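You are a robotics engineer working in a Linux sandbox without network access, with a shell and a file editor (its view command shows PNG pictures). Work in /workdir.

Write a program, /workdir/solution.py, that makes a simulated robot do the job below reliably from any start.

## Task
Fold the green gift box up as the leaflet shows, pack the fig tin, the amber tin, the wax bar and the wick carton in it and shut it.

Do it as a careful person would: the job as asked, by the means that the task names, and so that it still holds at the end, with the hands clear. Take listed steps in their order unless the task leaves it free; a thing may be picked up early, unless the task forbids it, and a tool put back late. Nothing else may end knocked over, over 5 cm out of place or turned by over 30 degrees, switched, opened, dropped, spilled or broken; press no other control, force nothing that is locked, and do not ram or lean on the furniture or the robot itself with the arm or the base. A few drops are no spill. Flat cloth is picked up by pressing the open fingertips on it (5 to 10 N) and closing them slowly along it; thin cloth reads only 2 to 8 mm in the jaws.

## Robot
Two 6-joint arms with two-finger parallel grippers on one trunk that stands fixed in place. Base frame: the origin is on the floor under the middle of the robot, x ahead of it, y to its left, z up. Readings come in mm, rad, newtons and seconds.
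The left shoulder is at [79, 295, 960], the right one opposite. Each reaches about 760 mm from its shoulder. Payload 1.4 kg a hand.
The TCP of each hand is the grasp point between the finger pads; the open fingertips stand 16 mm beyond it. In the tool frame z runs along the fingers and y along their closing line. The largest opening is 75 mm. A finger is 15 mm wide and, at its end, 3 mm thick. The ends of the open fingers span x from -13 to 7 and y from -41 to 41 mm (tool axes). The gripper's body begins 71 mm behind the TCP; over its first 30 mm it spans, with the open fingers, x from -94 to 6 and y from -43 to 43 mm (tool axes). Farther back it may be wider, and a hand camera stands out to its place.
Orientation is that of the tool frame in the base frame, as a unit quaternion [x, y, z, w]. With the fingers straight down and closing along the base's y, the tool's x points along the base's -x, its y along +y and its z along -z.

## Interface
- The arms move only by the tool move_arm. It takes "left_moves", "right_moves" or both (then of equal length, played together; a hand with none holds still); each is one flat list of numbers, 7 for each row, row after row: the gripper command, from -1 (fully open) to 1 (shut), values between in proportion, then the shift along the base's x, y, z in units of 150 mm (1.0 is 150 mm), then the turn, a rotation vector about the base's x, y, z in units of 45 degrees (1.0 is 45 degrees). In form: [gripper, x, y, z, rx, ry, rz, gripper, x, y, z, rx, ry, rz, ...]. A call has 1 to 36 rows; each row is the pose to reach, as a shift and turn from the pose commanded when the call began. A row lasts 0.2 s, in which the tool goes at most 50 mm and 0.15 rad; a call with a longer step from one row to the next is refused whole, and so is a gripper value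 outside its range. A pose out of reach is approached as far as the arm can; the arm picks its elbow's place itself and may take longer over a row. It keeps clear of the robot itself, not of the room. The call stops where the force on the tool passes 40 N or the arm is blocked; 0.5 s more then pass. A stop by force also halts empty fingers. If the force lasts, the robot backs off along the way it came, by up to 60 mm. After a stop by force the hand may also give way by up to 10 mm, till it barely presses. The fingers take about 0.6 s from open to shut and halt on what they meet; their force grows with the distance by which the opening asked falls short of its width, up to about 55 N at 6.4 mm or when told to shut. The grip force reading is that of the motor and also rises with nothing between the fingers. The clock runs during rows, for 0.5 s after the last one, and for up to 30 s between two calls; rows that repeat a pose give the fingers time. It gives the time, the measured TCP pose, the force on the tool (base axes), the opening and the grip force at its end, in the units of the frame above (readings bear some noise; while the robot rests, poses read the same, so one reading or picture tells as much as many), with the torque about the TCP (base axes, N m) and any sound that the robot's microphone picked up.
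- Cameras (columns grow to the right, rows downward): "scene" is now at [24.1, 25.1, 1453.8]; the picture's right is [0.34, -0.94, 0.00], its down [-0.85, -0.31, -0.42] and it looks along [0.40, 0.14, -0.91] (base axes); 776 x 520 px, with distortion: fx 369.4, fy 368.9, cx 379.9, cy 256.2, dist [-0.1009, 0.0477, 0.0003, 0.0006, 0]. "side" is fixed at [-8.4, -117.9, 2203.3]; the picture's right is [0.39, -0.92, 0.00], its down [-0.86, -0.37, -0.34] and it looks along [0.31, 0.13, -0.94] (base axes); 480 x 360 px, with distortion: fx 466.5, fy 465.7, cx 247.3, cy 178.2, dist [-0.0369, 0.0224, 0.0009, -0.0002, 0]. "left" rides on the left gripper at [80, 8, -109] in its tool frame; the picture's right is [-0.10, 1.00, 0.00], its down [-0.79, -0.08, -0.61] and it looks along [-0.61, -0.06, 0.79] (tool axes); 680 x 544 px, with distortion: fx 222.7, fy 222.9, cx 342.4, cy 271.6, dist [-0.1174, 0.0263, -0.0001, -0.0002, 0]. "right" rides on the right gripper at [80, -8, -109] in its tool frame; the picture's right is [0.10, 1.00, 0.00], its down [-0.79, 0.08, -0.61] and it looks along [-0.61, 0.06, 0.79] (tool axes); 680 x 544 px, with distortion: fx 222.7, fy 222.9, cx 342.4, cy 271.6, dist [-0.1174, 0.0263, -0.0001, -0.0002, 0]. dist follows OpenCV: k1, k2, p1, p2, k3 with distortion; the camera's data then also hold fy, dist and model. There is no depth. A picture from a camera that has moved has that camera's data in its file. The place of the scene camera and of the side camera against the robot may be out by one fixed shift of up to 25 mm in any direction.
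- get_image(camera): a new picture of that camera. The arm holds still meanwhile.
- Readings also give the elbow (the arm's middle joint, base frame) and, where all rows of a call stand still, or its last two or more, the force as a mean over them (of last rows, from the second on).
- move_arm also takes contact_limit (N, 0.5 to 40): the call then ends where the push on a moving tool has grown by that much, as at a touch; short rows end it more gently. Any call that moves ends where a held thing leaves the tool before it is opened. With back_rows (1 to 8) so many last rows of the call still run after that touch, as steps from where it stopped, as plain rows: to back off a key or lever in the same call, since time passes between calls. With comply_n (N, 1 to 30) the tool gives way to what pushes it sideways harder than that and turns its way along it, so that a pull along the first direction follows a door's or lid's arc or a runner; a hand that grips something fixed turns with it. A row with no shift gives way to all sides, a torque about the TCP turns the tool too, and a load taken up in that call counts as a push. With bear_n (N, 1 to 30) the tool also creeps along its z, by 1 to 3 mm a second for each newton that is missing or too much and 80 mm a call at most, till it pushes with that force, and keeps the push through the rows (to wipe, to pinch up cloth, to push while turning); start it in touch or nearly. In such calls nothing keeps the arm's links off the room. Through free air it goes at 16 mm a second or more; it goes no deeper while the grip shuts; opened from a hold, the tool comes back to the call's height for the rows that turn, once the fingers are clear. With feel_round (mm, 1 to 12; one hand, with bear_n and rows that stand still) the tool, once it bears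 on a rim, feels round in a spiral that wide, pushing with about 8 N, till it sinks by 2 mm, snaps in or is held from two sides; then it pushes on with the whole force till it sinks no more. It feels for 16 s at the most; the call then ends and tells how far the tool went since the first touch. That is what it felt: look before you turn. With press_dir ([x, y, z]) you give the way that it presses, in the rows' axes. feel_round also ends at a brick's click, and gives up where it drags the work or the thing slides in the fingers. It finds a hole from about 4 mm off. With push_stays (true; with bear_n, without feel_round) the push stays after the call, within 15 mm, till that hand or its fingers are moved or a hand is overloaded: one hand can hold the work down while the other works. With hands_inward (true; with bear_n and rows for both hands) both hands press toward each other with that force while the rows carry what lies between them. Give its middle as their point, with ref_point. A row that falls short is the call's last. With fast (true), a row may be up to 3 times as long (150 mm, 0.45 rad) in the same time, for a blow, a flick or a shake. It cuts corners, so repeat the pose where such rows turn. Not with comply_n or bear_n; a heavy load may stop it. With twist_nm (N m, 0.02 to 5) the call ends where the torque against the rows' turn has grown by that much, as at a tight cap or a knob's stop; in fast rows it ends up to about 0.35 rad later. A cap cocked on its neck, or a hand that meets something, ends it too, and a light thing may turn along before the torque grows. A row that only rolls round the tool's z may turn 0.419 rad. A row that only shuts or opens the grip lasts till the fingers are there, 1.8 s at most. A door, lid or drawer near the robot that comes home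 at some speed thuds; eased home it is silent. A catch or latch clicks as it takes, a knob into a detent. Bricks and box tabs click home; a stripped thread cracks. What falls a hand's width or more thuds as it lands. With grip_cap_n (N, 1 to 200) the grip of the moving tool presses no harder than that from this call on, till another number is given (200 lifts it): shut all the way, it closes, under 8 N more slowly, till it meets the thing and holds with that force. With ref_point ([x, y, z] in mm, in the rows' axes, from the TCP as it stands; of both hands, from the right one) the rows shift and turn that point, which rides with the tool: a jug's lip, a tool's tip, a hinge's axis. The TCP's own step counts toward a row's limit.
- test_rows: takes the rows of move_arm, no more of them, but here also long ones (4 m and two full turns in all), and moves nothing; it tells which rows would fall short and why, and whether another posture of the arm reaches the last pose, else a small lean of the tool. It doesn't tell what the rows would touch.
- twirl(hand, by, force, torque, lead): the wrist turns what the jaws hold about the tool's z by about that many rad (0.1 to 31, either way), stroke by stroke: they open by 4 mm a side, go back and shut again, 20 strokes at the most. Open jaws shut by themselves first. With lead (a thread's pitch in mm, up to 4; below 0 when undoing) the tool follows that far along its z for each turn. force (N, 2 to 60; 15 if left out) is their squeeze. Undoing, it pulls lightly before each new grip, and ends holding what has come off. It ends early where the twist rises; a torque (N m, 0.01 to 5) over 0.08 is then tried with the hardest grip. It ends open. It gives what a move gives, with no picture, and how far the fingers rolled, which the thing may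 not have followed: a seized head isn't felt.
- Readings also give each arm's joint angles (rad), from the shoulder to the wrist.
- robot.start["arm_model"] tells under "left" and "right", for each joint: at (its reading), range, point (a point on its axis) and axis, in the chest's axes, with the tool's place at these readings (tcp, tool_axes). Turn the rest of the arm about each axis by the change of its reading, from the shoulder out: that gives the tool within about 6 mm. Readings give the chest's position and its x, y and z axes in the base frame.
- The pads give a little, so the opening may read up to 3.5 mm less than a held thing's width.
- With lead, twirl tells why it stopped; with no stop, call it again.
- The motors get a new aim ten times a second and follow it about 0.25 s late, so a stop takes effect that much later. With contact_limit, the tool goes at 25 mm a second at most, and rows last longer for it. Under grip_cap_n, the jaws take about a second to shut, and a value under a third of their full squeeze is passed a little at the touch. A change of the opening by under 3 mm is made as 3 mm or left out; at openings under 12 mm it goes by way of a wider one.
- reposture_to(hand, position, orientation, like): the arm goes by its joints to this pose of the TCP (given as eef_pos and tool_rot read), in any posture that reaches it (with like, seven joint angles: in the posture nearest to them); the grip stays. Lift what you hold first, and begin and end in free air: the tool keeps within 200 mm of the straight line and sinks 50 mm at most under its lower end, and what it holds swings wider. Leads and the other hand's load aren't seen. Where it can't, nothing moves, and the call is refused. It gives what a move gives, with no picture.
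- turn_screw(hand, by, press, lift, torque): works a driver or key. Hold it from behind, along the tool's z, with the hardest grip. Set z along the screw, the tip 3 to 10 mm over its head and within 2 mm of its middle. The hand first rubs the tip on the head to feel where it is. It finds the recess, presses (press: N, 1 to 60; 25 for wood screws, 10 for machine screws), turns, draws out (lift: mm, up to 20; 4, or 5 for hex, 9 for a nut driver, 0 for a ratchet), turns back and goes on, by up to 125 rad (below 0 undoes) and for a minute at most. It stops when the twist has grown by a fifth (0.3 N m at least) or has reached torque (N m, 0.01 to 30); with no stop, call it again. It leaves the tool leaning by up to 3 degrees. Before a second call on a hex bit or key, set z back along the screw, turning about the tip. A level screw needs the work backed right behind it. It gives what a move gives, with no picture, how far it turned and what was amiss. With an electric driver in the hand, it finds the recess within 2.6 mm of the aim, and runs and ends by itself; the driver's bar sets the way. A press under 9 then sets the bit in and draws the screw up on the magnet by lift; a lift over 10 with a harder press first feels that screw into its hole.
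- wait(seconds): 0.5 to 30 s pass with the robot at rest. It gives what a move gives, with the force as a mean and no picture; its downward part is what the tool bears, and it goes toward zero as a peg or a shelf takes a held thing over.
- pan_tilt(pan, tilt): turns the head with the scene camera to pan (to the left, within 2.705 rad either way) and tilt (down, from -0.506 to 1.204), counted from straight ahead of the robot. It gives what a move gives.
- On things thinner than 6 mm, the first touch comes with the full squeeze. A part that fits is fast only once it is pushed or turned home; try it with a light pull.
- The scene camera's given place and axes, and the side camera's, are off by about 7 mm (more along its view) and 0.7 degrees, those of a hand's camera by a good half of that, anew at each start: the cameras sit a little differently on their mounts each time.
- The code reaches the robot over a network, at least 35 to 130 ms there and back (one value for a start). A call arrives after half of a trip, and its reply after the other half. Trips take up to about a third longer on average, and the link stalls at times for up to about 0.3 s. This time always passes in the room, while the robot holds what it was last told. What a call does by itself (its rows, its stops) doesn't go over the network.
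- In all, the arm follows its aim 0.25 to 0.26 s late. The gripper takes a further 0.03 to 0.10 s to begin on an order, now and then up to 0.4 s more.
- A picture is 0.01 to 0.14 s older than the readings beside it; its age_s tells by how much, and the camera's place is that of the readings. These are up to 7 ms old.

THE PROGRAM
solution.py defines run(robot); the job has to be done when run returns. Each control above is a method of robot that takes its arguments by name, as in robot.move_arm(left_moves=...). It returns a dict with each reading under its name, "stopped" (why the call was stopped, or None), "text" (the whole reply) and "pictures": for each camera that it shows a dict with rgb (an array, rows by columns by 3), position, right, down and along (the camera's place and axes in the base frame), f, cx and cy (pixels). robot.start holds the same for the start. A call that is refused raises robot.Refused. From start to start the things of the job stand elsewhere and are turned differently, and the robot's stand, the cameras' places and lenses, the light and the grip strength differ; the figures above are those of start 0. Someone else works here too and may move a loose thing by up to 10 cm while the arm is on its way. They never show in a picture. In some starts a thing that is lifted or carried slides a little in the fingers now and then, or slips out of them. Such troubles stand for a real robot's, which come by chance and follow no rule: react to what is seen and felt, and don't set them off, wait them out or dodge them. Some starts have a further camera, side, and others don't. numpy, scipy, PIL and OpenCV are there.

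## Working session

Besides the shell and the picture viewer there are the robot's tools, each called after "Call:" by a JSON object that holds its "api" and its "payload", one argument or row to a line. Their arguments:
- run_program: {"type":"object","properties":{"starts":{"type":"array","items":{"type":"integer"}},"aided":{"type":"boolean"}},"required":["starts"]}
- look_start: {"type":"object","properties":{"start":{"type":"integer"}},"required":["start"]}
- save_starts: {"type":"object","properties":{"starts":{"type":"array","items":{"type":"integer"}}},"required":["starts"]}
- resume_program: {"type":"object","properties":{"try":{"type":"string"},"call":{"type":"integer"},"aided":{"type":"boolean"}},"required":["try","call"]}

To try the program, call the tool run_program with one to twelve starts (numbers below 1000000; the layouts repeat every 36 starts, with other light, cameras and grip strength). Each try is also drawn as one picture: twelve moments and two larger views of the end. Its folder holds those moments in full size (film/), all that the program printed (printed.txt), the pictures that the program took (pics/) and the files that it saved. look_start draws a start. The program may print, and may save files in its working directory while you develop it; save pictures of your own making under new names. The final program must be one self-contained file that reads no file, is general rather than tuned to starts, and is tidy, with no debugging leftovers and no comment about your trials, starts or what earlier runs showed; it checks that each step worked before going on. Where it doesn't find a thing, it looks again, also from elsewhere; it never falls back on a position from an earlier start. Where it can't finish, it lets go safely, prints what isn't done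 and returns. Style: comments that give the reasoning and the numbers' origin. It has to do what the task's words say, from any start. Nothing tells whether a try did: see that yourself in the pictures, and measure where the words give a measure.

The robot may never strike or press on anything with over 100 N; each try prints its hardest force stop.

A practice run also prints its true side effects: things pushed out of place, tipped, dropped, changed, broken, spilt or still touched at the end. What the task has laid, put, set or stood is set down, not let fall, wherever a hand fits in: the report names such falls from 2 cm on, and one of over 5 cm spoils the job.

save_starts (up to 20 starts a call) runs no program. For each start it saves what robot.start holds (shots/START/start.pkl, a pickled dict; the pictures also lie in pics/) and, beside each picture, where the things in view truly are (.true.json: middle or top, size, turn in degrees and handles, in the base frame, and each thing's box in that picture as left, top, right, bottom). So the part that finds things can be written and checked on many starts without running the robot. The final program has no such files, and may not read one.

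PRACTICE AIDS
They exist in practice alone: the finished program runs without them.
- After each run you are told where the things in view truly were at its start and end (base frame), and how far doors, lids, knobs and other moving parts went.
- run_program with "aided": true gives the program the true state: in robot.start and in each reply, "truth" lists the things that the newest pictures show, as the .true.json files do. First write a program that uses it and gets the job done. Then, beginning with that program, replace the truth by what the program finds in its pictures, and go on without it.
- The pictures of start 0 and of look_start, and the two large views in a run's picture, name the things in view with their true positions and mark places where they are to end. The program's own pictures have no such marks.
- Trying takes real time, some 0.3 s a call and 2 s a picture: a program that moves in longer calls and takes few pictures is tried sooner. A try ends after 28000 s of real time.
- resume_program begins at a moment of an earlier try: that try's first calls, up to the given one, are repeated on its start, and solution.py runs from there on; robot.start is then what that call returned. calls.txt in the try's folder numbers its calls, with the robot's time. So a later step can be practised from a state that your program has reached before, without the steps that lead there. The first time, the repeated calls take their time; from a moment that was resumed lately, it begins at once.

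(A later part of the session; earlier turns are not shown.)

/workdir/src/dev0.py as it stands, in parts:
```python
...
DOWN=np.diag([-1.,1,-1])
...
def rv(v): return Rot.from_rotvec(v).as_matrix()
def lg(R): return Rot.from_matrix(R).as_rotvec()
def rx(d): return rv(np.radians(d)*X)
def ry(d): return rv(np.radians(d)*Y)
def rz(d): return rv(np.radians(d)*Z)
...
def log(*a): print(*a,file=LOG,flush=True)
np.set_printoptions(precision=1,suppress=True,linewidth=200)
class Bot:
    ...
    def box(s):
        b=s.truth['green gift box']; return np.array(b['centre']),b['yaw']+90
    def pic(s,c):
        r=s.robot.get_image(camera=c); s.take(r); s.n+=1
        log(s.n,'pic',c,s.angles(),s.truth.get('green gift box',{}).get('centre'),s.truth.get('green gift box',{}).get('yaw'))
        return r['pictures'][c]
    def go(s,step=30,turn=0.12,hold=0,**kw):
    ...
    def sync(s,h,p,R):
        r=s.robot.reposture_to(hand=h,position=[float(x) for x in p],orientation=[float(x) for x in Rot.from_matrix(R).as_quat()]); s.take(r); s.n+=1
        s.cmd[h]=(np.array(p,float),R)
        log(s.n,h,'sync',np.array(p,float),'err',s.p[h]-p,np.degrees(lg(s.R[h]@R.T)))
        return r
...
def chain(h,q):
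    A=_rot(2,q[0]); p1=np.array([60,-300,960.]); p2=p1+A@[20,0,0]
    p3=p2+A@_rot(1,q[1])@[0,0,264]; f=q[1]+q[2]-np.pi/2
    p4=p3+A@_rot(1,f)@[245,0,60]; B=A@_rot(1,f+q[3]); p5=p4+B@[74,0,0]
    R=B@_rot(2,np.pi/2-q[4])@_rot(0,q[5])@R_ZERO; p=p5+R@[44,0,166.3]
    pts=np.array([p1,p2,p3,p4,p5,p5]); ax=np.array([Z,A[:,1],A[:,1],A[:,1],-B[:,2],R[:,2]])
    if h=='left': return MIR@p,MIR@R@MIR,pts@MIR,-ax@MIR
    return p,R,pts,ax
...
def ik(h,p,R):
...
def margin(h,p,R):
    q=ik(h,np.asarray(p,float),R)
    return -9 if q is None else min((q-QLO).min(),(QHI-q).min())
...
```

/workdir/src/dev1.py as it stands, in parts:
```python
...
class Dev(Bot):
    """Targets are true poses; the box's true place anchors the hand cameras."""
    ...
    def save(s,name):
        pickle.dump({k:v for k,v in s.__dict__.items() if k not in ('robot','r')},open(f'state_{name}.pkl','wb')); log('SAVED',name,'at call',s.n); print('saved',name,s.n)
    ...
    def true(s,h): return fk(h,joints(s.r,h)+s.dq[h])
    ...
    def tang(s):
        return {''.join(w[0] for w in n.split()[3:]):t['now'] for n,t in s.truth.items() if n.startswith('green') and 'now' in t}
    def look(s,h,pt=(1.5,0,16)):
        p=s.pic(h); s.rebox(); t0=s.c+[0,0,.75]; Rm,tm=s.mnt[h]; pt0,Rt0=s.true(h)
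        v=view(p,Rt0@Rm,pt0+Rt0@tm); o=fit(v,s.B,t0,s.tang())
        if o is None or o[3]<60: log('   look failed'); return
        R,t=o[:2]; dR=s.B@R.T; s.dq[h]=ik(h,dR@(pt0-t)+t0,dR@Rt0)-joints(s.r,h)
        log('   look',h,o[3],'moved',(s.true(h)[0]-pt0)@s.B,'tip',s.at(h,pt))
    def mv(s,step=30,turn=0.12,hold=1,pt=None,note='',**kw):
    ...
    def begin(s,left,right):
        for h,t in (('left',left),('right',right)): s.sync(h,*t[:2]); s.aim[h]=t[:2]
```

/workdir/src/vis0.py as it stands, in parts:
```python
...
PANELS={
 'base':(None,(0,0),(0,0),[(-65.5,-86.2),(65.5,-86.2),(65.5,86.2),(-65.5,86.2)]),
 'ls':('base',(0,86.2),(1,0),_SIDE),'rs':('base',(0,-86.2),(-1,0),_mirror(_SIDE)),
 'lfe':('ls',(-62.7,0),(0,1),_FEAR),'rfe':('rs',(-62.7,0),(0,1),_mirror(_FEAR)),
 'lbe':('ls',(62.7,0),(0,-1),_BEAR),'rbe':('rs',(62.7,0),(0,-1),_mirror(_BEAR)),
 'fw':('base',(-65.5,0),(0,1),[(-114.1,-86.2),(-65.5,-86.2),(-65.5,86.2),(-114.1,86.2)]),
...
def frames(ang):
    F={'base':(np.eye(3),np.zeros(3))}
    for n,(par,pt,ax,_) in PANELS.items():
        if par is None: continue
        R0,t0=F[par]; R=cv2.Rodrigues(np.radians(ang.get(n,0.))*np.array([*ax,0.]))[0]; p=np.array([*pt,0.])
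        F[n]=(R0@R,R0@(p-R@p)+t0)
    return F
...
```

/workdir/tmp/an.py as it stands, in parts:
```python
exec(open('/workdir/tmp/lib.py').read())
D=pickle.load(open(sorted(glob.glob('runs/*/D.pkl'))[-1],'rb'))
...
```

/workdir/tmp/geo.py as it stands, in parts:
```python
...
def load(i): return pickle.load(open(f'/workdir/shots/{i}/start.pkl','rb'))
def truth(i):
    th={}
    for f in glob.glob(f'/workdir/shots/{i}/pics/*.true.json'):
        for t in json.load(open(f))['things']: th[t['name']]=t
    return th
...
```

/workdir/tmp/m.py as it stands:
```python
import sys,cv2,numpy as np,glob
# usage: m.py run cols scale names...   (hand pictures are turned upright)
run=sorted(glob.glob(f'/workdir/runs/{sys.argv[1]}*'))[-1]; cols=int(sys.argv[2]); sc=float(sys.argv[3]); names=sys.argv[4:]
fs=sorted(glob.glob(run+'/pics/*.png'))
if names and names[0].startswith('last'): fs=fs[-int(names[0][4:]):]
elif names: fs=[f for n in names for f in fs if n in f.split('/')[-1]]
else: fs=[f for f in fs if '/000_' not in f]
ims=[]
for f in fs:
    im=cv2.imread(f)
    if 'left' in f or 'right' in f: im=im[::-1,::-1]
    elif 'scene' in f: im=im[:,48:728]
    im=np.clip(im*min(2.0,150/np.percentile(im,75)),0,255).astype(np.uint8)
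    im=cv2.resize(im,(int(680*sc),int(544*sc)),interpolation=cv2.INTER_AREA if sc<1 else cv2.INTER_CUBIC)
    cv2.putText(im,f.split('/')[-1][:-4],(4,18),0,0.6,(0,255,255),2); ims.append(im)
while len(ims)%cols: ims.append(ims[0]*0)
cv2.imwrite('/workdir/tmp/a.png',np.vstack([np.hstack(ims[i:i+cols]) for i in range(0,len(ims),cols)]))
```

```bash
cd /workdir && cat tmp/lib.py; cat tmp/geo.py | head -40; cat > tmp/lay.py <<'EOF'
exec(open('/workdir/tmp/lib.py').read())
import json
def tr(i):
    T={}
    for f in glob.glob(f'/workdir/shots/{i}/pics/*.true.json'):
        d=json.load(open(f))
        for t in (d if isinstance(d,list) else d['things']): T[t['name']]=t
    return T
ims=[]
for i in range(36):
    T=tr(i); im=np.full((200,290,3),255,np.uint8); S=0.25
    px=lambda p:(int(145-p[1]*S),int(200-(p[0]-20)*S))
    b=T['green gift box']; c=np.array(b['centre'][:2]); 
    a=np.radians(b['yaw']+90); B=np.array([[np.cos(a),-np.sin(a)],[np.sin(a),np.cos(a)]])
    for n,P in PANELS.items(): cv2.fillPoly(im,[np.array([px(c+B@q) for q in P[3]])],(0,100,0) if n=='base' else (80,180,80))
    for n,col in (('fig tin',(150,0,120)),('amber tin',(0,140,255))):
        if n in T: cv2.circle(im,px(T[n]['centre']),6,col,-1)
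    for n,col in (('wax bar',(100,180,200)),('wick carton',(0,0,220))):
        if n in T:
            t=T[n]; a=np.radians(t['yaw']); M=np.array([[np.cos(a),-np.sin(a)],[np.sin(a),np.cos(a)]]); s=np.array(t['size'][:2])/2
            cv2.fillPoly(im,[np.array([px(t['centre'][:2]+M@(s*k)) for k in ((1,1),(1,-1),(-1,-1),(-1,1))])],col)
    for y in (300,-300): cv2.circle(im,px((60,y)),3,(0,0,0),-1); cv2.circle(im,px((60,y)),125,(200,200,200),1)
    cv2.drawMarker(im,px((380,0)),(255,0,0),0,8); cv2.putText(im,str(i),(3,15),0,0.5,(0,0,0)); cv2.rectangle(im,(0,0),(289,199),(0,0,0)); ims.append(im)
cv2.imwrite('/workdir/tmp/a.png',np.vstack([np.hstack(ims[k:k+6]) for k in range(0,36,6)]))
EOF
cd tmp && python3 lay.py
```

```text
import os,sys; sys.path.insert(0,'/workdir/tmp'); os.chdir('/workdir/tmp')
from geo import *
exec(open('/workdir/src/dev0.py').read()); exec(open('/workdir/src/vis0.py').read())
os.chdir('/workdir')
import numpy as np, cv2, pickle, json, glob
def load(i): return pickle.load(open(f'/workdir/shots/{i}/start.pkl','rb'))
def truth(i):
    th={}
    for f in glob.glob(f'/workdir/shots/{i}/pics/*.true.json'):
        for t in json.load(open(f))['things']: th[t['name']]=t
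    return th
def loadpic(path):
    p=json.load(open(path[:-4]+'.json'))
    for k in ['position','right','down','along','dist']: p[k]=np.array(p[k],float)
    p['rgb']=cv2.imread(path)[...,::-1].copy()
    return p
def project(p,X):
    X=np.asarray(X,float)-p['position']
    z=X@p['along']; x=X@p['right']/z; y=X@p['down']/z
    k1,k2,p1,p2,k3=p['dist']; r2=x*x+y*y
    s=1+k1*r2+k2*r2*r2+k3*r2**3
    xd=x*s+2*p1*x*y+p2*(r2+2*x*x); yd=y*s+p1*(r2+2*y*y)+2*p2*x*y
    return np.stack([p['f']*xd+p['cx'],p['fy']*yd+p['cy']],-1)
def rays(p,uv):
    uv=np.asarray(uv,float)
    xd=(uv[...,0]-p['cx'])/p['f']; yd=(uv[...,1]-p['cy'])/p['fy']
    x,y=xd.copy(),yd.copy(); k1,k2,p1,p2,k3=p['dist']
    for _ in range(20):
        r2=x*x+y*y; s=1+k1*r2+k2*r2*r2+k3*r2**3
        x=(xd-2*p1*x*y-p2*(r2+2*x*x))/s; y=(yd-p1*(r2+2*y*y)-2*p2*x*y)/s
    return x[...,None]*p['right']+y[...,None]*p['down']+p['along']
def onplane(p,uv,z):
    d=rays(p,uv); t=(z-p['position'][2])/d[...,2]
    return p['position']+d*t[...,None]
def ortho(p,o,ex,ey,w,h,s):
    u,v=np.meshgrid(np.arange(w),np.arange(h))
    X=np.asarray(o,float)+(u[...,None]*np.asarray(ex)+v[...,None]*np.asarray(ey))*s
    m=project(p,X).astype(np.float32)
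    return cv2.remap(p['rgb'],m[...,0],m[...,1],cv2.INTER_CUBIC)
```

View /workdir/tmp/a.png

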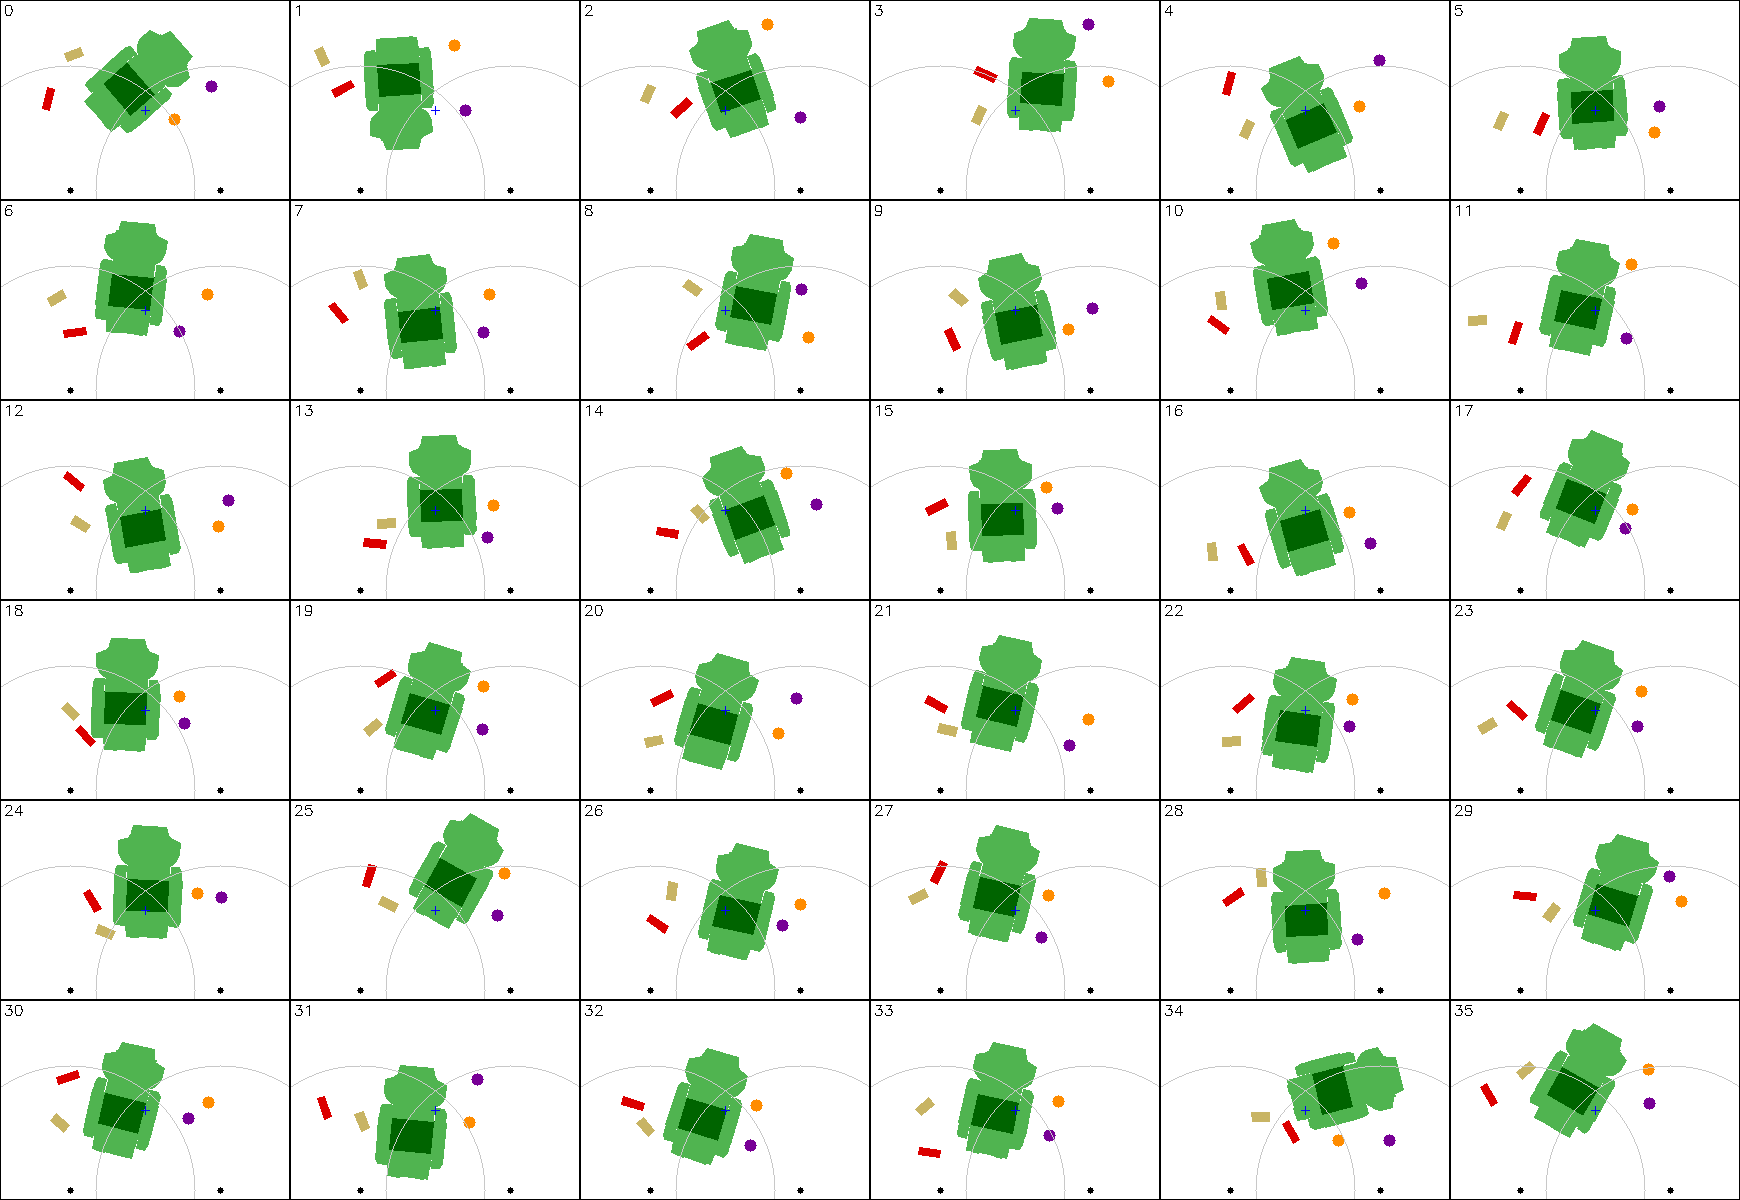

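```bash
cd /workdir && cat > src/dev2.py <<'EOF'
OTHER={'left':'right','right':'left'}; SG={'left':1,'right':-1}
def lean(az,t,yaw=0):
    """Tool tilted by t toward azimuth az; closing axis along v when yaw is 0."""
    a=np.radians(az); return rv(np.radians(t)*np.array([np.sin(a),-np.cos(a),0]))@rz(yaw)
def on(panel,pt,off=0,**ang):
    R,t=frames(ang)[panel]; return R@[pt[0],pt[1],-off]+t+[0,0,.75]
def away(b,h,z=90):
    s=SG[h]; p=b.at(h); R=b.B.T@b.aim[h][1]@DOWN
    b.mv(**{h:[b.T((p[0],p[1],max(p[2],z)),R),b.T((0,s*190,z),rx(-s*20))]},note='away')
def hold(b,h,uv=(0,0),R=None):
    s=SG[h]; R=rx(-s*20) if R is None else R
    b.mv(**{h:[b.T((*uv,75),R,1),b.T((*uv,15),R,1)]}); b.look(h)
    b.mv(**{h:b.T((*uv,-20),R,1)},step=8,note='hold')
def side(b,h):
    s=SG[h]; T=b.T; F=(1.5,s*37.5,16); R=rx(-s*3); n=h[0]+'s'
    mv=lambda w,**k: b.mv(**{h:w},**k)
    for k in range(3):
        mv([T((0,s*147,40),R,-1,F),T((0,s*143,8),R,-1,F)],step=15,pt=F); b.look(h,F)
        mv([T((0,s*141,-2),R,-1,F),T((0,s*95,-2),R,-1,F)],step=5,pt=F,hold=0)
        mv([T((0,s*95,34),R,-1,F)],step=9,pt=F,note='lifted')
        mv([T((0,s*150,25),R,-1,F)],step=20,pt=F,note='  free')
        if b.tang()[n]>5: break
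    R=rx(-s*35); arc=lambda a,r=38:(0,s*(86.2+r*np.cos(np.radians(a))),1+r*np.sin(np.radians(a)))
    for k in range(3):
        mv([T((0,s*150,25),R,1),T((0,s*146,7),R,1)],step=15); b.look(h)
        mv([T((0,s*142,1),R,1),T((0,s*118,1),R,1)],step=5)
        mv([T(arc(x,28),R,1) for x in range(5,50,10)],step=8)
        if b.tang()[n]>28: break
        mv([T((0,s*150,30),R,1)],note='  free')
    mv([T(arc(x,r),R,1) for x,r in ((60,30),(75,33),(90,36),(105,38),(120,38),(135,38),(146,38))],step=10,hold=20)
    mv([T(arc(x),R,1) for x in range(140,44,-20)],step=15,note='  free')
def ear(b,h,e,peak=150,z=22,r=42):
    s=SG[h]; T=b.T; n=h[0]+('f' if e<0 else 'b')+'e'
    mv=lambda w,**k: b.mv(**{h:w},**k)
    def at(a,off=0):
        a=np.radians(a); return (e*(62.7+r*np.cos(a)+off*np.sin(a)),s*(89-r*np.sin(a)+off*np.cos(a)),z)
    Rs=(lambda a: lean(-s*np.interp(a,(0,90,150),(70,10,-20)),30,-s*20)) if e<0 else (lambda a: lean(-s*np.interp(a,(0,90,150),(90,110,110)),np.interp(a,(0,90,150),(30,22,10)),0))
    p=at(0,22); mv([T((*p[:2],70),Rs(0),1),T(p,Rs(0),1)],step=20); b.look(h)
    for a0,a1 in ((0,60),(60,100),(100,130),(130,peak)):
        mv([T(at(a),Rs(a),1) for a in range(a0+10,a1+1,10)],step=10)
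    b.pic(h)
    mv([T(at(a),Rs(a),1) for a in range(peak,39,-20)],step=15,note='  free')
    p=at(45); mv([T((*p[:2],80),Rs(45),1)],note='  up')
EOF
cat > mk.sh <<'EOF'
cat /workdir/src/dev0.py /workdir/src/vis0.py /workdir/src/dev1.py /workdir/src/dev2.py /workdir/tmp/e.py > /workdir/solution.py
EOF
cat > tmp/e.py <<'EOF'
def run(robot):
    b=Dev(robot); T=b.T
    b.begin(T((0,65,90),rx(-20)),T((0,-145,90),rx(10)))
    b.look('left'); b.look('right')
    hold(b,'left'); side(b,'right'); away(b,'right'); away(b,'left')
    hold(b,'right'); side(b,'left'); b.save('sides')
    p=b.at('left'); b.mv(left=T((0,130,70),rx(-30)))
    ear(b,'left',-1); b.mv(left=T((0,130,80),rx(-30))); ear(b,'left',1); away(b,'left'); b.save('lears')
    b.pic('scene')
EOF
sh mk.sh; sed -i "s/log(s.n,'pic',c,s.angles(),s.truth.get('green gift box',{}).get('centre'),s.truth.get('green gift box',{}).get('yaw'))/pass/" src/dev0.py; sed -i "s/log('   look',h,o\[3\],'moved',(s.true(h)\[0\]-pt0)@s.B,'tip',s.at(h,pt))/log('   look',h,o[3],'moved',(s.true(h)[0]-pt0)@s.B,'box',s.c[:2],s.box()[1])/" src/dev1.py; sed -i "s/np.set_printoptions(precision=1,suppress=True,linewidth=200)/np.set_printoptions(linewidth=200,formatter={'float':lambda x:'%.0f'%x})/" src/dev0.py; sh mk.sh
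```

```text
(no output)
```

Call:
{"api": "run_program", "payload": {
  "starts": [13],
  "aided": true
}}

```text
start 13: the program ran to its end; ended at 129 s after 88 calls; force stops 0; side effects: gift is still touched; picture: runs/013_start13/film.png
truly, at the start (base frame, mm): green gift box middle [398.0, -27.0, 741.0], turned -88.0 degrees; fig tin middle [269.0, -210.0, 749.0], turned -6.0 degrees; green gift box inside top [400.0, -27.0, 742.0], turned -88.0 degrees; amber tin middle [400.0, -235.0, 749.0], turned 120.0 degrees; wax bar middle [327.0, 194.0, 749.0], turned -88.0 degrees; wick carton middle [246.0, 240.0, 749.0], turned -96.0 degrees; green gift box right side middle [403.0, -138.0, 741.0], turned to -0.0 degrees (shut 90.0, open 0.0); green gift box right front ear middle [311.0, -141.0, 741.0], turned to -0.0 degrees (shut 90.0, open 0.0); green gift box left side middle [394.0, 83.0, 741.0], turned to -0.0 degrees (shut 90.0, open 0.0); green gift box left front ear middle [302.0, 80.0, 741.0], turned to -0.0 degrees (shut 90.0, open 0.0); green gift box right back ear middle [492.0, -134.0, 741.0], turned to 0.0 degrees (shut 90.0, open 0.0); green gift box front wall middle [308.0, -31.0, 741.0], turned to -0.0 degrees (shut 90.0, open 0.0); green gift box left back ear middle [483.0, 87.0, 741.0], turned to 0.0 degrees (shut 90.0, open 0.0); green gift box wall top middle [281.0, -32.0, 741.0], turned to -0.0 degrees (shut 90.0, open 0.0); green gift box inner wall middle [254.0, -33.0, 741.0], turned to -0.0 degrees (shut 90.0, open 0.0); green gift box back wall middle [488.0, -24.0, 741.0], turned to -0.0 degrees (shut 90.0, open 0.0)
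truly, at the end (base frame, mm): green gift box middle [400.0, -21.0, 741.0], turned -88.0 degrees; fig tin middle [269.0, -210.0, 749.0], turned -6.0 degrees; green gift box inside top [401.0, -21.0, 742.0], turned -88.0 degrees; amber tin middle [400.0, -235.0, 749.0], turned 120.0 degrees; wax bar middle [327.0, 194.0, 749.0], turned -88.0 degrees; wick carton middle [246.0, 240.0, 749.0], turned -96.0 degrees; green gift box front wall middle [310.0, -25.0, 741.0], turned to 0.0 degrees (shut 90.0, open 0.0); green gift box back wall middle [490.0, -17.0, 741.0], turned to 0.0 degrees (shut 90.0, open 0.0); green gift box left side middle [395.0, 90.0, 742.0], turned to 0.7 degrees (shut 90.0, open 0.0); green gift box wall top middle [283.0, -26.0, 741.0], turned to -0.0 degrees (shut 90.0, open 0.0); green gift box right side middle [405.0, -131.0, 741.0], turned to 0.0 degrees (shut 90.0, open 0.0); green gift box left front ear middle [303.0, 86.0, 742.0], turned to 0.0 degrees (shut 90.0, open 0.0); green gift box left back ear middle [485.0, 93.0, 742.0], turned to 0.0 degrees (shut 90.0, open 0.0); green gift box inner wall middle [256.0, -27.0, 741.0], turned to -0.0 degrees (shut 90.0, open 0.0); green gift box right front ear middle [313.0, -135.0, 741.0], turned to 0.0 degrees (shut 90.0, open 0.0); green gift box right back ear middle [494.0, -127.0, 741.0], turned to 0.0 degrees (shut 90.0, open 0.0)
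truly, parts that move: green gift box right side turns from 90 (shut) to 0 (open) degrees: -0 at the start, -0 to 5.4 on the way, 0 at the end; green gift box right front ear turns from 90 (shut) to 0 (open) degrees: -0 at the start, -0 to -0 on the way, 0 at the end; green gift box left side turns from 90 (shut) to 0 (open) degrees: -0 at the start, -0 to 8.4 on the way, 0.7 at the end; green gift box left front ear turns from 90 (shut) to 0 (open) degrees: -0 at the start, -0 to -0 on the way, 0 at the end; green gift box right back ear turns from 90 (shut) to 0 (open) degrees: 0 at the start, 0 to 0 on the way, 0 at the end; green gift box front wall turns from 90 (shut) to 0 (open) degrees: -0 at the start, -0 to -0 on the way, 0 at the end; green gift box left back ear turns from 90 (shut) to 0 (open) degrees: 0 at the start, 0 to 0 on the way, 0 at the end; green gift box wall top turns from 90 (shut) to 0 (open) degrees: -0 at the start, -0 to -0 on the way, -0 at the end
saved sides 66
saved lears 87
```

```bash
cd /workdir && ./L | cut -c1-150; python3 tmp/m.py 013 3 0.7 last6
```

```text
1 left sync [397 43 845] err [2 2 1] [0 -0 -0]
2 right sync [405 -175 846] err [2 0 3] [-0 -0 -0]
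   look left 199 moved [5 9 -3] box [398 -27] 2.0
   look right 251 moved [1 -4 -3] box [398 -27] 2.0
5  l aim [0 0 15] is [-2 -0 16] F [-0 1 1] w 0.0   
   look left 138 moved [-0 1 3] box [398 -27] 2.0
7 hold l aim [0 0 -20] is [-3 1 0] F [-2 5 11] w 0.0   
8  r aim [0 -143 8] is [-1 -142 8] F [-4 -1 2] w 75.0   
   look right 85 moved [-0 -3 4] box [398 -27] 2.0
10  r aim [-3 -132 4] is [-3 -132 4] F [-3 -7 3] w 75.0   rs=5
11 lifted r aim [-4 -132 4] is [-4 -132 4] F [-3 -8 4] w 75.0   rs=5
12   free r aim [0 -150 25] is [1 -127 16] F [-2 -1 -0] w 75.0   
13  r aim [0 -143 8] is [1 -116 2] F [-2 -2 5] w 75.0   
   look right 71 moved [-5 1 3] box [398 -27] 2.0
15  r aim [-4 -113 5] is [-4 -113 5] F [-3 -6 9] w 75.0   
16 lifted r aim [-4 -113 6] is [-4 -113 6] F [-4 -7 8] w 75.0   
17   free r aim [0 -150 25] is [-2 -119 7] F [3 3 -1] w 75.0   
18  r aim [0 -143 8] is [8 -113 5] F [-1 -1 9] w 74.9   
   look right 67 moved [1 -0 -0] box [398 -27] 2.0
20  r aim [8 -110 5] is [8 -110 5] F [-3 -6 11] w 75.0   
21 lifted r aim [8 -111 4] is [8 -111 4] F [-4 -7 12] w 75.0   
22   free r aim [0 -150 25] is [6 -121 6] F [5 3 1] w 74.9   
23  r aim [-0 -146 7] is [-6 -119 1] F [-2 -5 10] w 0.0   
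   look right 122 moved [4 2 -1] box [398 -28] 2.0
25  r aim [0 -118 1] is [-0 -98 0] F [-1 -7 10] w 0.0   
26  r aim [-0 -106 21] is [-4 -81 3] F [4 0 -0] w 0.0   
27   free r aim [0 -150 30] is [-8 -128 4] F [3 1 -4] w 0.0   
28  r aim [-0 -146 7] is [-4 -123 0] F [-2 -6 11] w 0.0   
   look right 126 moved [2 -0 0] box [398 -28] 2.0
30  r aim [0 -118 1] is [0 -100 1] F [1 -7 10] w 0.0   
31  r aim [-0 -106 21] is [-3 -82 3] F [2 -2 0] w 0.0   
32   free r aim [0 -150 30] is [-8 -127 4] F [3 0 -4] w 0.0   
33  r aim [-0 -146 7] is [-5 -123 -0] F [-5 -5 10] w 0.0   
   look right 129 moved [0 0 0] box [398 -28] 2.0
35  r aim [0 -118 1] is [-2 -99 1] F [4 -9 11] w 0.0   
36  r aim [-0 -106 21] is [-4 -82 3] F [4 -2 -1] w 0.0   
37   free r aim [0 -150 30] is [-9 -126 6] F [0 0 -2] w 0.0   
38  r aim [0 -55 22] is [-5 -30 3] F [-3 -2 3] w 0.0   
39   free r aim [0 -105 34] is [-9 -80 10] F [-0 1 1] w 0.0   
40 away r aim [-0 -190 90] is [-5 -166 66] F [-2 0 -1] w 0.0   
41 away l aim [0 190 90] is [-1 190 88] F [2 -1 -0] w 0.0   
42  r aim [0 0 15] is [-7 28 4] F [-1 -3 7] w 0.0   
   look right 128 moved [3 -8 -2] box [398 -28] 2.0
44 hold r aim [0 0 -20] is [-3 24 -0] F [-5 -10 20] w 0.0   
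45  l aim [-0 143 8] is [-1 143 8] F [0 1 1] w 75.0   
   look left 92 moved [-1 -1 0] box [399 -25] 2.0
47  l aim [-5 134 1] is [-5 134 1] F [-3 5 2] w 75.0   ls=1
48 lifted l aim [-5 133 7] is [-5 133 7] F [-4 7 0] w 75.0   ls=8
49   free l aim [-5 133 7] is [-5 133 7] F [-2 6 -0] w 75.0   ls=8
50  l aim [0 146 7] is [3 122 11] F [-1 1 2] w 0.0   
   look left 122 moved [-1 -3 -0] box [399 -25] 2.0
52  l aim [-0 118 1] is [3 93 6] F [-2 1 1] w 0.0   
53  l aim [0 106 21] is [4 81 25] F [2 0 -3] w 0.0   
54   free l aim [-0 150 30] is [5 125 33] F [3 -1 -2] w 0.0   
55  l aim [0 146 7] is [2 119 12] F [0 1 2] w 0.0   
   look left 128 moved [-0 1 0] box [399 -24] 2.0
57  l aim [-0 118 1] is [4 93 7] F [-2 2 2] w 0.0   
58  l aim [0 106 21] is [3 81 25] F [1 1 -2] w 0.0   
59   free l aim [-0 150 30] is [4 126 32] F [3 -1 -2] w 0.0   
60  l aim [0 146 7] is [-0 122 10] F [0 0 1] w 0.0   
   look left 121 moved [-1 -1 -0] box [399 -24] 2.0
62  l aim [-0 118 1] is [5 93 7] F [-4 2 1] w 0.0   
63  l aim [0 106 21] is [3 82 24] F [1 0 -2] w 0.0   
64   free l aim [-0 150 30] is [2 126 33] F [2 -1 -1] w 0.0   
65  l aim [-0 55 22] is [4 31 28] F [-3 2 1] w 0.0   
66   free l aim [-0 105 34] is [5 82 37] F [3 -0 -1] w 0.0   
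SAVED sides at call 66
67  l aim [0 130 70] is [2 107 76] F [-0 -1 -2] w 0.0   
68  l aim [-105 111 22] is [-103 86 26] F [-0 -0 3] w 0.0   
   look left 209 moved [1 9 -1] box [400 -22] 2.0
70  l aim [-94 42 27] is [-94 42 27] F [-1 3 0] w 0.0   
71  l aim [-55 48 22] is [-55 45 20] F [-1 2 1] w 0.0   
72  l aim [-41 50 20] is [-41 50 20] F [-2 3 1] w 0.0   
73  l aim [-41 50 20] is [-41 50 20] F [-1 2 1] w 0.0   
75   free l aim [-41 50 20] is [-41 50 20] F [-2 2 2] w 0.0   
76   up l aim [-92 59 80] is [-90 63 77] F [1 -3 -0] w 0.0   
77  l aim [0 130 80] is [3 132 76] F [-6 1 1] w 0.0   
78  l aim [105 111 22] is [106 116 19] F [-5 1 1] w 0.0   
   look left 104 moved [2 -17 1] box [400 -22] 2.0
80  l aim [84 53 22] is [86 55 21] F [-6 2 1] w 0.0   
81  l aim [55 48 22] is [56 52 17] F [6 -3 -1] w 0.0   
82  l aim [36 57 22] is [36 61 16] F [5 -2 -1] w 0.0   
83  l aim [26 68 22] is [27 72 16] F [3 -0 -1] w 0.0   
85   free l aim [90 57 22] is [93 60 17] F [-0 -0 0] w 0.0   
86   up l aim [92 59 80] is [93 64 72] F [0 -1 -2] w 0.0   
87 away l aim [0 190 90] is [3 195 86] F [5 -1 -0] w 0.0   
SAVED lears at call 87
```

```bash
cd /workdir && sed -n 9,13p runs/013_start13/calls.txt | cut -c1-400; cat > solution.py <<'EOF'
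def run(robot):
    print(robot.start['text'][-900:])
    print([k for k in robot.start])
    r=robot.test_rows(right_moves=[-1,0,0.1,0,0,0,0, -1,0,0.2,0,0,0,0, -1,0,0.4,0,0,0,0,-1,0,0.8,0,0,0,0])
    print(r)
EOF
```

```text
9 8.2 s get_image
10 11.3 s move_arm
11 12.0 s move_arm
12 13.3 s move_arm
13 15.0 s move_arm
```

Call:
{"api": "resume_program", "payload": {
  "try": "013_start13",
  "call": 10
}}

```text
start 13: the program ran to its end; ended at 11 s after 1 calls; force stops 0; side effects: gift is still touched; gift right side is still touched; picture: runs/014_start13/film.png
truly, at the start (base frame, mm): green gift box middle [398.0, -27.0, 741.0], turned -88.0 degrees; fig tin middle [269.0, -210.0, 749.0], turned -6.0 degrees; green gift box inside top [400.0, -27.0, 742.0], turned -88.0 degrees; amber tin middle [400.0, -235.0, 749.0], turned 120.0 degrees; wax bar middle [327.0, 194.0, 749.0], turned -88.0 degrees; wick carton middle [246.0, 240.0, 749.0], turned -96.0 degrees; green gift box right side middle [403.0, -138.0, 741.0], turned to -0.0 degrees (shut 90.0, open 0.0); green gift box right front ear middle [311.0, -141.0, 741.0], turned to -0.0 degrees (shut 90.0, open 0.0); green gift box left side middle [394.0, 83.0, 741.0], turned to -0.0 degrees (shut 90.0, open 0.0); green gift box left front ear middle [302.0, 80.0, 741.0], turned to -0.0 degrees (shut 90.0, open 0.0); green gift box right back ear middle [492.0, -134.0, 741.0], turned to 0.0 degrees (shut 90.0, open 0.0); green gift box front wall middle [308.0, -31.0, 741.0], turned to -0.0 degrees (shut 90.0, open 0.0); green gift box left back ear middle [483.0, 87.0, 741.0], turned to 0.0 degrees (shut 90.0, open 0.0); green gift box wall top middle [281.0, -32.0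, 741.0], turned to -0.0 degrees (shut 90.0, open 0.0); green gift box inner wall middle [254.0, -33.0, 741.0], turned to -0.0 degrees (shut 90.0, open 0.0); green gift box back wall middle [488.0, -24.0, 741.0], turned to -0.0 degrees (shut 90.0, open 0.0)
truly, at the end (base frame, mm): green gift box middle [398.0, -27.0, 741.0], turned -88.0 degrees; fig tin middle [269.0, -210.0, 749.0], turned -6.0 degrees; green gift box inside top [400.0, -27.0, 742.0], turned -88.0 degrees; amber tin middle [400.0, -235.0, 749.0], turned 120.0 degrees; wax bar middle [327.0, 194.0, 749.0], turned -88.0 degrees; wick carton middle [246.0, 240.0, 749.0], turned -96.0 degrees; green gift box right side middle [403.0, -138.0, 743.0], turned to 4.7 degrees (shut 90.0, open 0.0); green gift box front wall middle [308.0, -31.0, 741.0], turned to -0.0 degrees (shut 90.0, open 0.0); green gift box right back ear middle [492.0, -134.0, 743.0], turned to 0.0 degrees (shut 90.0, open 0.0); green gift box right front ear middle [311.0, -141.0, 743.0], turned to 0.0 degrees (shut 90.0, open 0.0); green gift box back wall middle [488.0, -24.0, 741.0], turned to 0.0 degrees (shut 90.0, open 0.0); green gift box left side middle [394.0, 83.0, 741.0], turned to 0.0 degrees (shut 90.0, open 0.0); green gift box wall top middle [281.0, -32.0, 741.0], turned to -0.0 degrees (shut 90.0, open 0.0); green gift box left front ear middle [302.0, 80.0, 741.0], turned to 0.0 degrees (shut 90.0, open 0.0); green gift box left back ear middle [483.0, 86.0, 741.0], turned to 0.0 degrees (shut 90.0, open 0.0); green gift box inner wall middle [255.0, -33.0, 741.0], turned to -0.0 degrees (shut 90.0, open 0.0)
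truly, parts that move: green gift box right side turns from 90 (shut) to 0 (open) degrees: -0 at the start, -0 to 4.7 on the way, 4.7 at the end; green gift box right front ear turns from 90 (shut) to 0 (open) degrees: -0 at the start, -0 to -0 on the way, 0 at the end; green gift box left side turns from 90 (shut) to 0 (open) degrees: -0 at the start, -0 to -0 on the way, 0 at the end; green gift box left front ear turns from 90 (shut) to 0 (open) degrees: -0 at the start, -0 to -0 on the way, 0 at the end; green gift box right back ear turns from 90 (shut) to 0 (open) degrees: 0 at the start, 0 to 0 on the way, 0 at the end; green gift box front wall turns from 90 (shut) to 0 (open) degrees: -0 at the start, -0 to -0 on the way, -0 at the end; green gift box left back ear turns from 90 (shut) to 0 (open) degrees: 0 at the start, 0 to 0 on the way, 0 at the end; green gift box wall top turns from 90 (shut) to 0 (open) degrees: -0 at the start, -0 to -0 on the way, -0 at the end
t_tool_rot: [0.005, 0.981, -0.193, 0.021]
left_ft_force: [-1.7, 4.4, 11.4]
left_wrist_torque: [0.06, 0.02, 0.01]
left_grip_width: 0.0
left_grip_force: 39.7
left_joint angles: [0.63, 0.895, 0.0, 1.501, 0.476, 1.285, 0.658]
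left_elbow: [242.9, 166.9, 1125.1]
right_eef_pos: [398.5, -113.6, 759.2]
right_tool_rot: [-0.022, 1.0, 0.007, 0.001]
right_ft_force: [-3.1, -7.7, 3.8]
right_wrist_torque: [0.19, -0.03, -0.01]
right_grip_width: 75.0
right_grip_force: 0.1
right_joint angles: [0.452, 0.827, 0.0, 1.569, 0.738, 1.559, 0.408]
right_elbow: [253.0, -206.1, 1139.1]
right hand out of reach, approached as far as the arm can: row 12 (row 12: the arm would meet the other arm; short by 7.0 mm and 0.0 rad)
right joints allow a turn about the tool's z of: [1.571, 0.0]
chest position: [-0.3, 0.1, 960.0]
chest axes: [[1.0, 0.0, 0.0002], [0.0, 1.0, 0.0], [-0.0002, 0.0, 1.0]]
head pan, tilt: [0.051, 1.147]
['stopped', 'text', 't', 'left_eef_pos', 'left_tool_rot', 'left_ft_force', 'left_wrist_torque', 'left_grip_width', 'left_grip_force', 'left_joint angles', 'left_elbow', 'right_eef_pos', 'right_tool_rot', 'right_ft_force', 'right_wrist_torque', 'right_grip_width', 'right_grip_force', 'right_joint angles', 'right_elbow', 'right hand out of reach, approached as far as the arm can', "right joints allow a turn about the tool's z of", 'chest position', 'chest axes', 'head pan, tilt', 'pictures', 'arm_model']
{'stopped': None, 'text': 'right hand would fall short: row 1, 2, 3, 4 (row 1: the arm would meet the other arm; short by 15.0 mm and 0.0 rad; no clear posture reaches the last pose from here)', 'right hand would fall short': 'row 1, 2, 3, 4 (row 1: the arm would meet the other arm; short by 15.0 mm and 0.0 rad; no clear posture reaches the last pose from here)', 'pictures': {}}
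```

```bash
cd /workdir && cat > tmp/e.py <<'EOF'
def run(robot):
    import re
    b=Dev(robot); T=b.T; rng=np.random.default_rng(1); out=[]
    b.c=np.array([370.,0,740]); b.B=np.eye(3)
    for RL,gl,gr in ((rx(-20),1,1),(rx(-20),-1,-1),(rz(-90)@ry(-30),1,1),(lean(-40,30,30),1,-1),(rz(-90),1,1)):
        b.sync('right',*T((0,-300,120),rx(20))); b.sync('left',*T((0,0,100),RL))
        b.go(left=(None,None,gl),right=(None,None,gr),hold=4)
        for k in range(45):
            R=lean(rng.uniform(-10,130),rng.uniform(0,45),rng.uniform(-50,100))
            tgt=np.array([rng.uniform(-90,90),30,100+rng.uniform(-40,70)]); st=tgt+[0,-290,0]
            p0,R0=b.cmd['right']; ps=[st]+[st+[0,50+7*i,0] for i in range(35)]
            ps=[T(p,R) for p in ps]
            if min(margin('right',*p) for p in ps)<0.02: continue
            r=robot.test_rows(right_moves=[float(x) for p,Rr in ps for x in (gr,*((p-p0)/150),*(lg(Rr@R0.T)/(np.pi/4)))])
            m=re.search(r'\(row (\d+): ([^;]*); short by ([\d.]+)',r['text'])
            out.append(dict(L=b.cmd['left'],Lr=(b.p['left'],b.R['left']),gl=gl,gr=gr,ps=ps,text=r['text'],row=int(m[1]) if m else None,why=m[2] if m else None,short=float(m[3]) if m else None))
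    pickle.dump(out,open('probe.pkl','wb')); b.pic('right'); b.pic('scene')
EOF
sh mk.sh
```

```text
(no output)
```

Call:
{"api": "run_program", "payload": {
  "starts": [13],
  "aided": true
}}

```text
start 13: the program ran to its end; ended at 31 s after 223 calls; force stops 0; side effects: none; picture: runs/015_start13/film.png
truly, at the start (base frame, mm): green gift box middle [398.0, -27.0, 741.0], turned -88.0 degrees; fig tin middle [269.0, -210.0, 749.0], turned -6.0 degrees; green gift box inside top [400.0, -27.0, 742.0], turned -88.0 degrees; amber tin middle [400.0, -235.0, 749.0], turned 120.0 degrees; wax bar middle [327.0, 194.0, 749.0], turned -88.0 degrees; wick carton middle [246.0, 240.0, 749.0], turned -96.0 degrees; green gift box right side middle [403.0, -138.0, 741.0], turned to -0.0 degrees (shut 90.0, open 0.0); green gift box right front ear middle [311.0, -141.0, 741.0], turned to -0.0 degrees (shut 90.0, open 0.0); green gift box left side middle [394.0, 83.0, 741.0], turned to -0.0 degrees (shut 90.0, open 0.0); green gift box left front ear middle [302.0, 80.0, 741.0], turned to -0.0 degrees (shut 90.0, open 0.0); green gift box right back ear middle [492.0, -134.0, 741.0], turned to 0.0 degrees (shut 90.0, open 0.0); green gift box front wall middle [308.0, -31.0, 741.0], turned to -0.0 degrees (shut 90.0, open 0.0); green gift box left back ear middle [483.0, 87.0, 741.0], turned to 0.0 degrees (shut 90.0, open 0.0); green gift box wall top middle [281.0, -32.0, 741.0], turned to -0.0 degrees (shut 90.0, open 0.0); green gift box inner wall middle [254.0, -33.0, 741.0], turned to -0.0 degrees (shut 90.0, open 0.0); green gift box back wall middle [488.0, -24.0, 741.0], turned to -0.0 degrees (shut 90.0, open 0.0)
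truly, at the end (base frame, mm): green gift box middle [398.0, -27.0, 741.0], turned -88.0 degrees; fig tin middle [269.0, -210.0, 749.0], turned -6.0 degrees; green gift box inside top [400.0, -27.0, 742.0], turned -88.0 degrees; amber tin middle [400.0, -235.0, 749.0], turned 120.0 degrees; wax bar middle [327.0, 194.0, 749.0], turned -88.0 degrees; wick carton middle [246.0, 240.0, 749.0], turned -96.0 degrees; green gift box left side middle [394.0, 83.0, 741.0], turned to -0.0 degrees (shut 90.0, open 0.0); green gift box front wall middle [308.0, -31.0, 741.0], turned to -0.0 degrees (shut 90.0, open 0.0); green gift box left front ear middle [302.0, 80.0, 741.0], turned to -0.0 degrees (shut 90.0, open 0.0); green gift box wall top middle [281.0, -32.0, 741.0], turned to -0.0 degrees (shut 90.0, open 0.0); green gift box back wall middle [488.0, -24.0, 741.0], turned to -0.0 degrees (shut 90.0, open 0.0); green gift box inner wall middle [254.0, -33.0, 741.0], turned to -0.0 degrees (shut 90.0, open 0.0); green gift box left back ear middle [483.0, 87.0, 741.0], turned to 0.0 degrees (shut 90.0, open 0.0); green gift box right side middle [403.0, -138.0, 741.0], turned to -0.0 degrees (shut 90.0, open 0.0); green gift box right front ear middle [311.0, -141.0, 741.0], turned to -0.0 degrees (shut 90.0, open 0.0); green gift box right back ear middle [492.0, -134.0, 741.0], turned to 0.0 degrees (shut 90.0, open 0.0)
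truly, parts that move: green gift box right side turns from 90 (shut) to 0 (open) degrees: -0 at the start, -0 to -0 on the way, -0 at the end; green gift box right front ear turns from 90 (shut) to 0 (open) degrees: -0 at the start, -0 to -0 on the way, -0 at the end; green gift box left side turns from 90 (shut) to 0 (open) degrees: -0 at the start, -0 to -0 on the way, -0 at the end; green gift box left front ear turns from 90 (shut) to 0 (open) degrees: -0 at the start, -0 to -0 on the way, -0 at the end; green gift box right back ear turns from 90 (shut) to 0 (open) degrees: 0 at the start, 0 to 0 on the way, 0 at the end; green gift box front wall turns from 90 (shut) to 0 (open) degrees: -0 at the start, -0 to -0 on the way, -0 at the end; green gift box left back ear turns from 90 (shut) to 0 (open) degrees: 0 at the start, 0 to 0 on the way, 0 at the end; green gift box wall top turns from 90 (shut) to 0 (open) degrees: -0 at the start, -0 to -0 on the way, -0 at the end
```

```bash
cd /workdir && python3 - <<'EOF'
import pickle,collections
o=pickle.load(open('runs/015_start13/probe.pkl','rb'))
print(len(o),collections.Counter((x['why']) for x in o)); print([(x['row'],x['short']) for x in o[:40]])
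EOF
python3 tmp/m.py 015 2 1 last2
```

```text
206 Counter({'the arm would meet the other arm': 168, None: 38})
[(None, None), (None, None), (None, None), (27, 8.0), (36, 4.0), (19, 3.0), (None, None), (33, 7.0), (None, None), (22, 7.0), (26, 9.0), (17, 9.0), (24, 9.0), (None, None), (30, 8.0), (22, 9.0), (27, 6.0), (32, 5.0), (27, 3.0), (22, 5.0), (None, None), (29, 4.0), (25, 7.0), (28, 8.0), (None, None), (22, 7.0), (28, 7.0), (34, 4.0), (32, 6.0), (25, 4.0), (36, 8.0), (None, None), (36, 3.0), (33, 5.0), (27, 6.0), (None, None), (24, 6.0), (27, 8.0), (None, None), (36, 10.0)]
```

View /workdir/tmp/a.png

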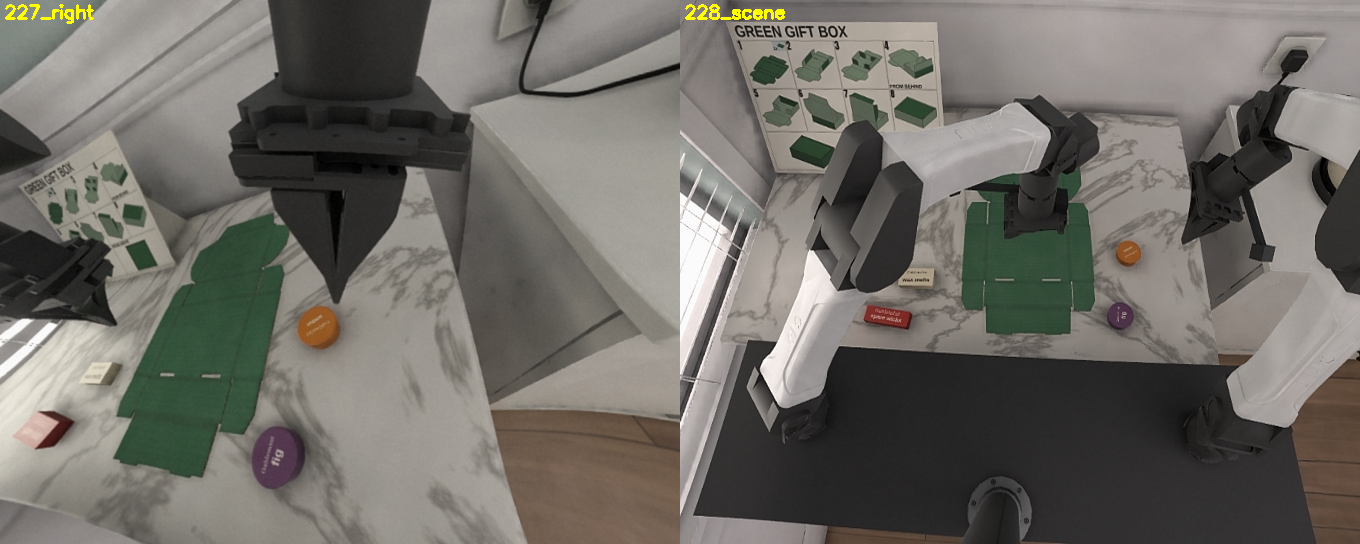

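```bash
cd /workdir && cat > tmp/guard.py <<'EOF'
exec(open('/workdir/tmp/lib.py').read())
from scipy.optimize import least_squares
o=pickle.load(open('/workdir/runs/015_start13/probe.pkl','rb'))
D=[]
for x in o:
    if x['row'] is None or x['row']<3: continue
    p,R=x['ps'][x['row']-1]; p=p-np.array([0,x['short'],0])
    D.append((x['L'],x['gl'],(p,R),x['gr']))
def cap(a,b,ra,rb,n): return [(*(np.array(a)+(np.array(b)-a)*t),ra+(rb-ra)*t) for t in np.linspace(0,1,n)]
def spheres(h,pose,g,x):
    p,R=pose; w=(1-g)/2*37.5; s=SGN[h]; S=[]
    for k in (1,-1):
        S+=cap((0,k*(w+2),10),(-8,k*(w+8),-35),x[0],x[1],5)+cap((-8,k*(w+8),-35),(-50,k*(w+8),-50),x[1],x[2],4)
        S+=cap((-44,k*x[3],-62),(-44,k*x[3],-62),x[4],x[4],1)
    S+=cap((-44,0,-80),(-44,0,-166),x[5],x[6],4)+cap((80,8*s,-109),(80,8*s,-109),x[7],x[7],1)+cap((60,8*s,-112),(-10,0,-115),x[8],x[8],4)
    S=np.array(S); S[:,:3]=S[:,:3]@R.T+p
    pts=chain(h,ik(h,p,R))[2]
    return np.vstack([S,cap(pts[4],pts[3],x[9],x[10],3),cap(pts[3],pts[2],x[10],x[10],8)])
SGN={'left':1,'right':-1}
def res(x,info=None):
    out=[]
    for L,gl,Rr,gr in D:
        A=spheres('left',L,gl,x); B=spheres('right',Rr,gr,x)
        d=np.linalg.norm(A[:,None,:3]-B[None,:,:3],axis=2)-A[:,None,3]-B[None,:,3]
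        out.append(d.min())
        if info is not None: info.append(np.unravel_index(d.argmin(),d.shape))
    return np.array(out)
x0=np.array([12,22,22,25,40,45,45,25,12,45,45.])
f=least_squares(lambda x:np.r_[res(x),(x-x0)*0.1],x0,loss='soft_l1',f_scale=3)
info=[]; r=res(f.x,info); print(f.x, r.std(), np.percentile(r,[0,5,25,50,75,95,100]))
import collections
nm=(['f']*9+['r'])*2+['body']*4+['cam']+['stalk']*4+['w']*3+['fore']*8
c=collections.defaultdict(list)
for (i,j),e in zip(info,r): c[tuple(sorted((nm[i],nm[j])))].append(e)
for k,v in c.items(): print(k,len(v),np.percentile(v,[0,50,100]))
EOF
python3 tmp/guard.py
```

```text
[17 -23 6 26 16 -1 69 -0 2 46 46] 10.661287301806874 [-28 -13 -6 0 5 18 47]
('body', 'body') 115 [-18 -0 40]
('body', 'r') 8 [-8 2 41]
('cam', 'r') 4 [-2 1 21]
('f', 'r') 2 [0 2 4]
('body', 'fore') 1 [13 13 13]
('r', 'stalk') 2 [1 2 3]
('f', 'f') 18 [-28 -0 27]
('body', 'cam') 7 [-12 -4 47]
('r', 'r') 3 [-19 -3 -2]
('body', 'f') 3 [-11 -1 14]
('f', 'stalk') 2 [-4 -2 0]
```

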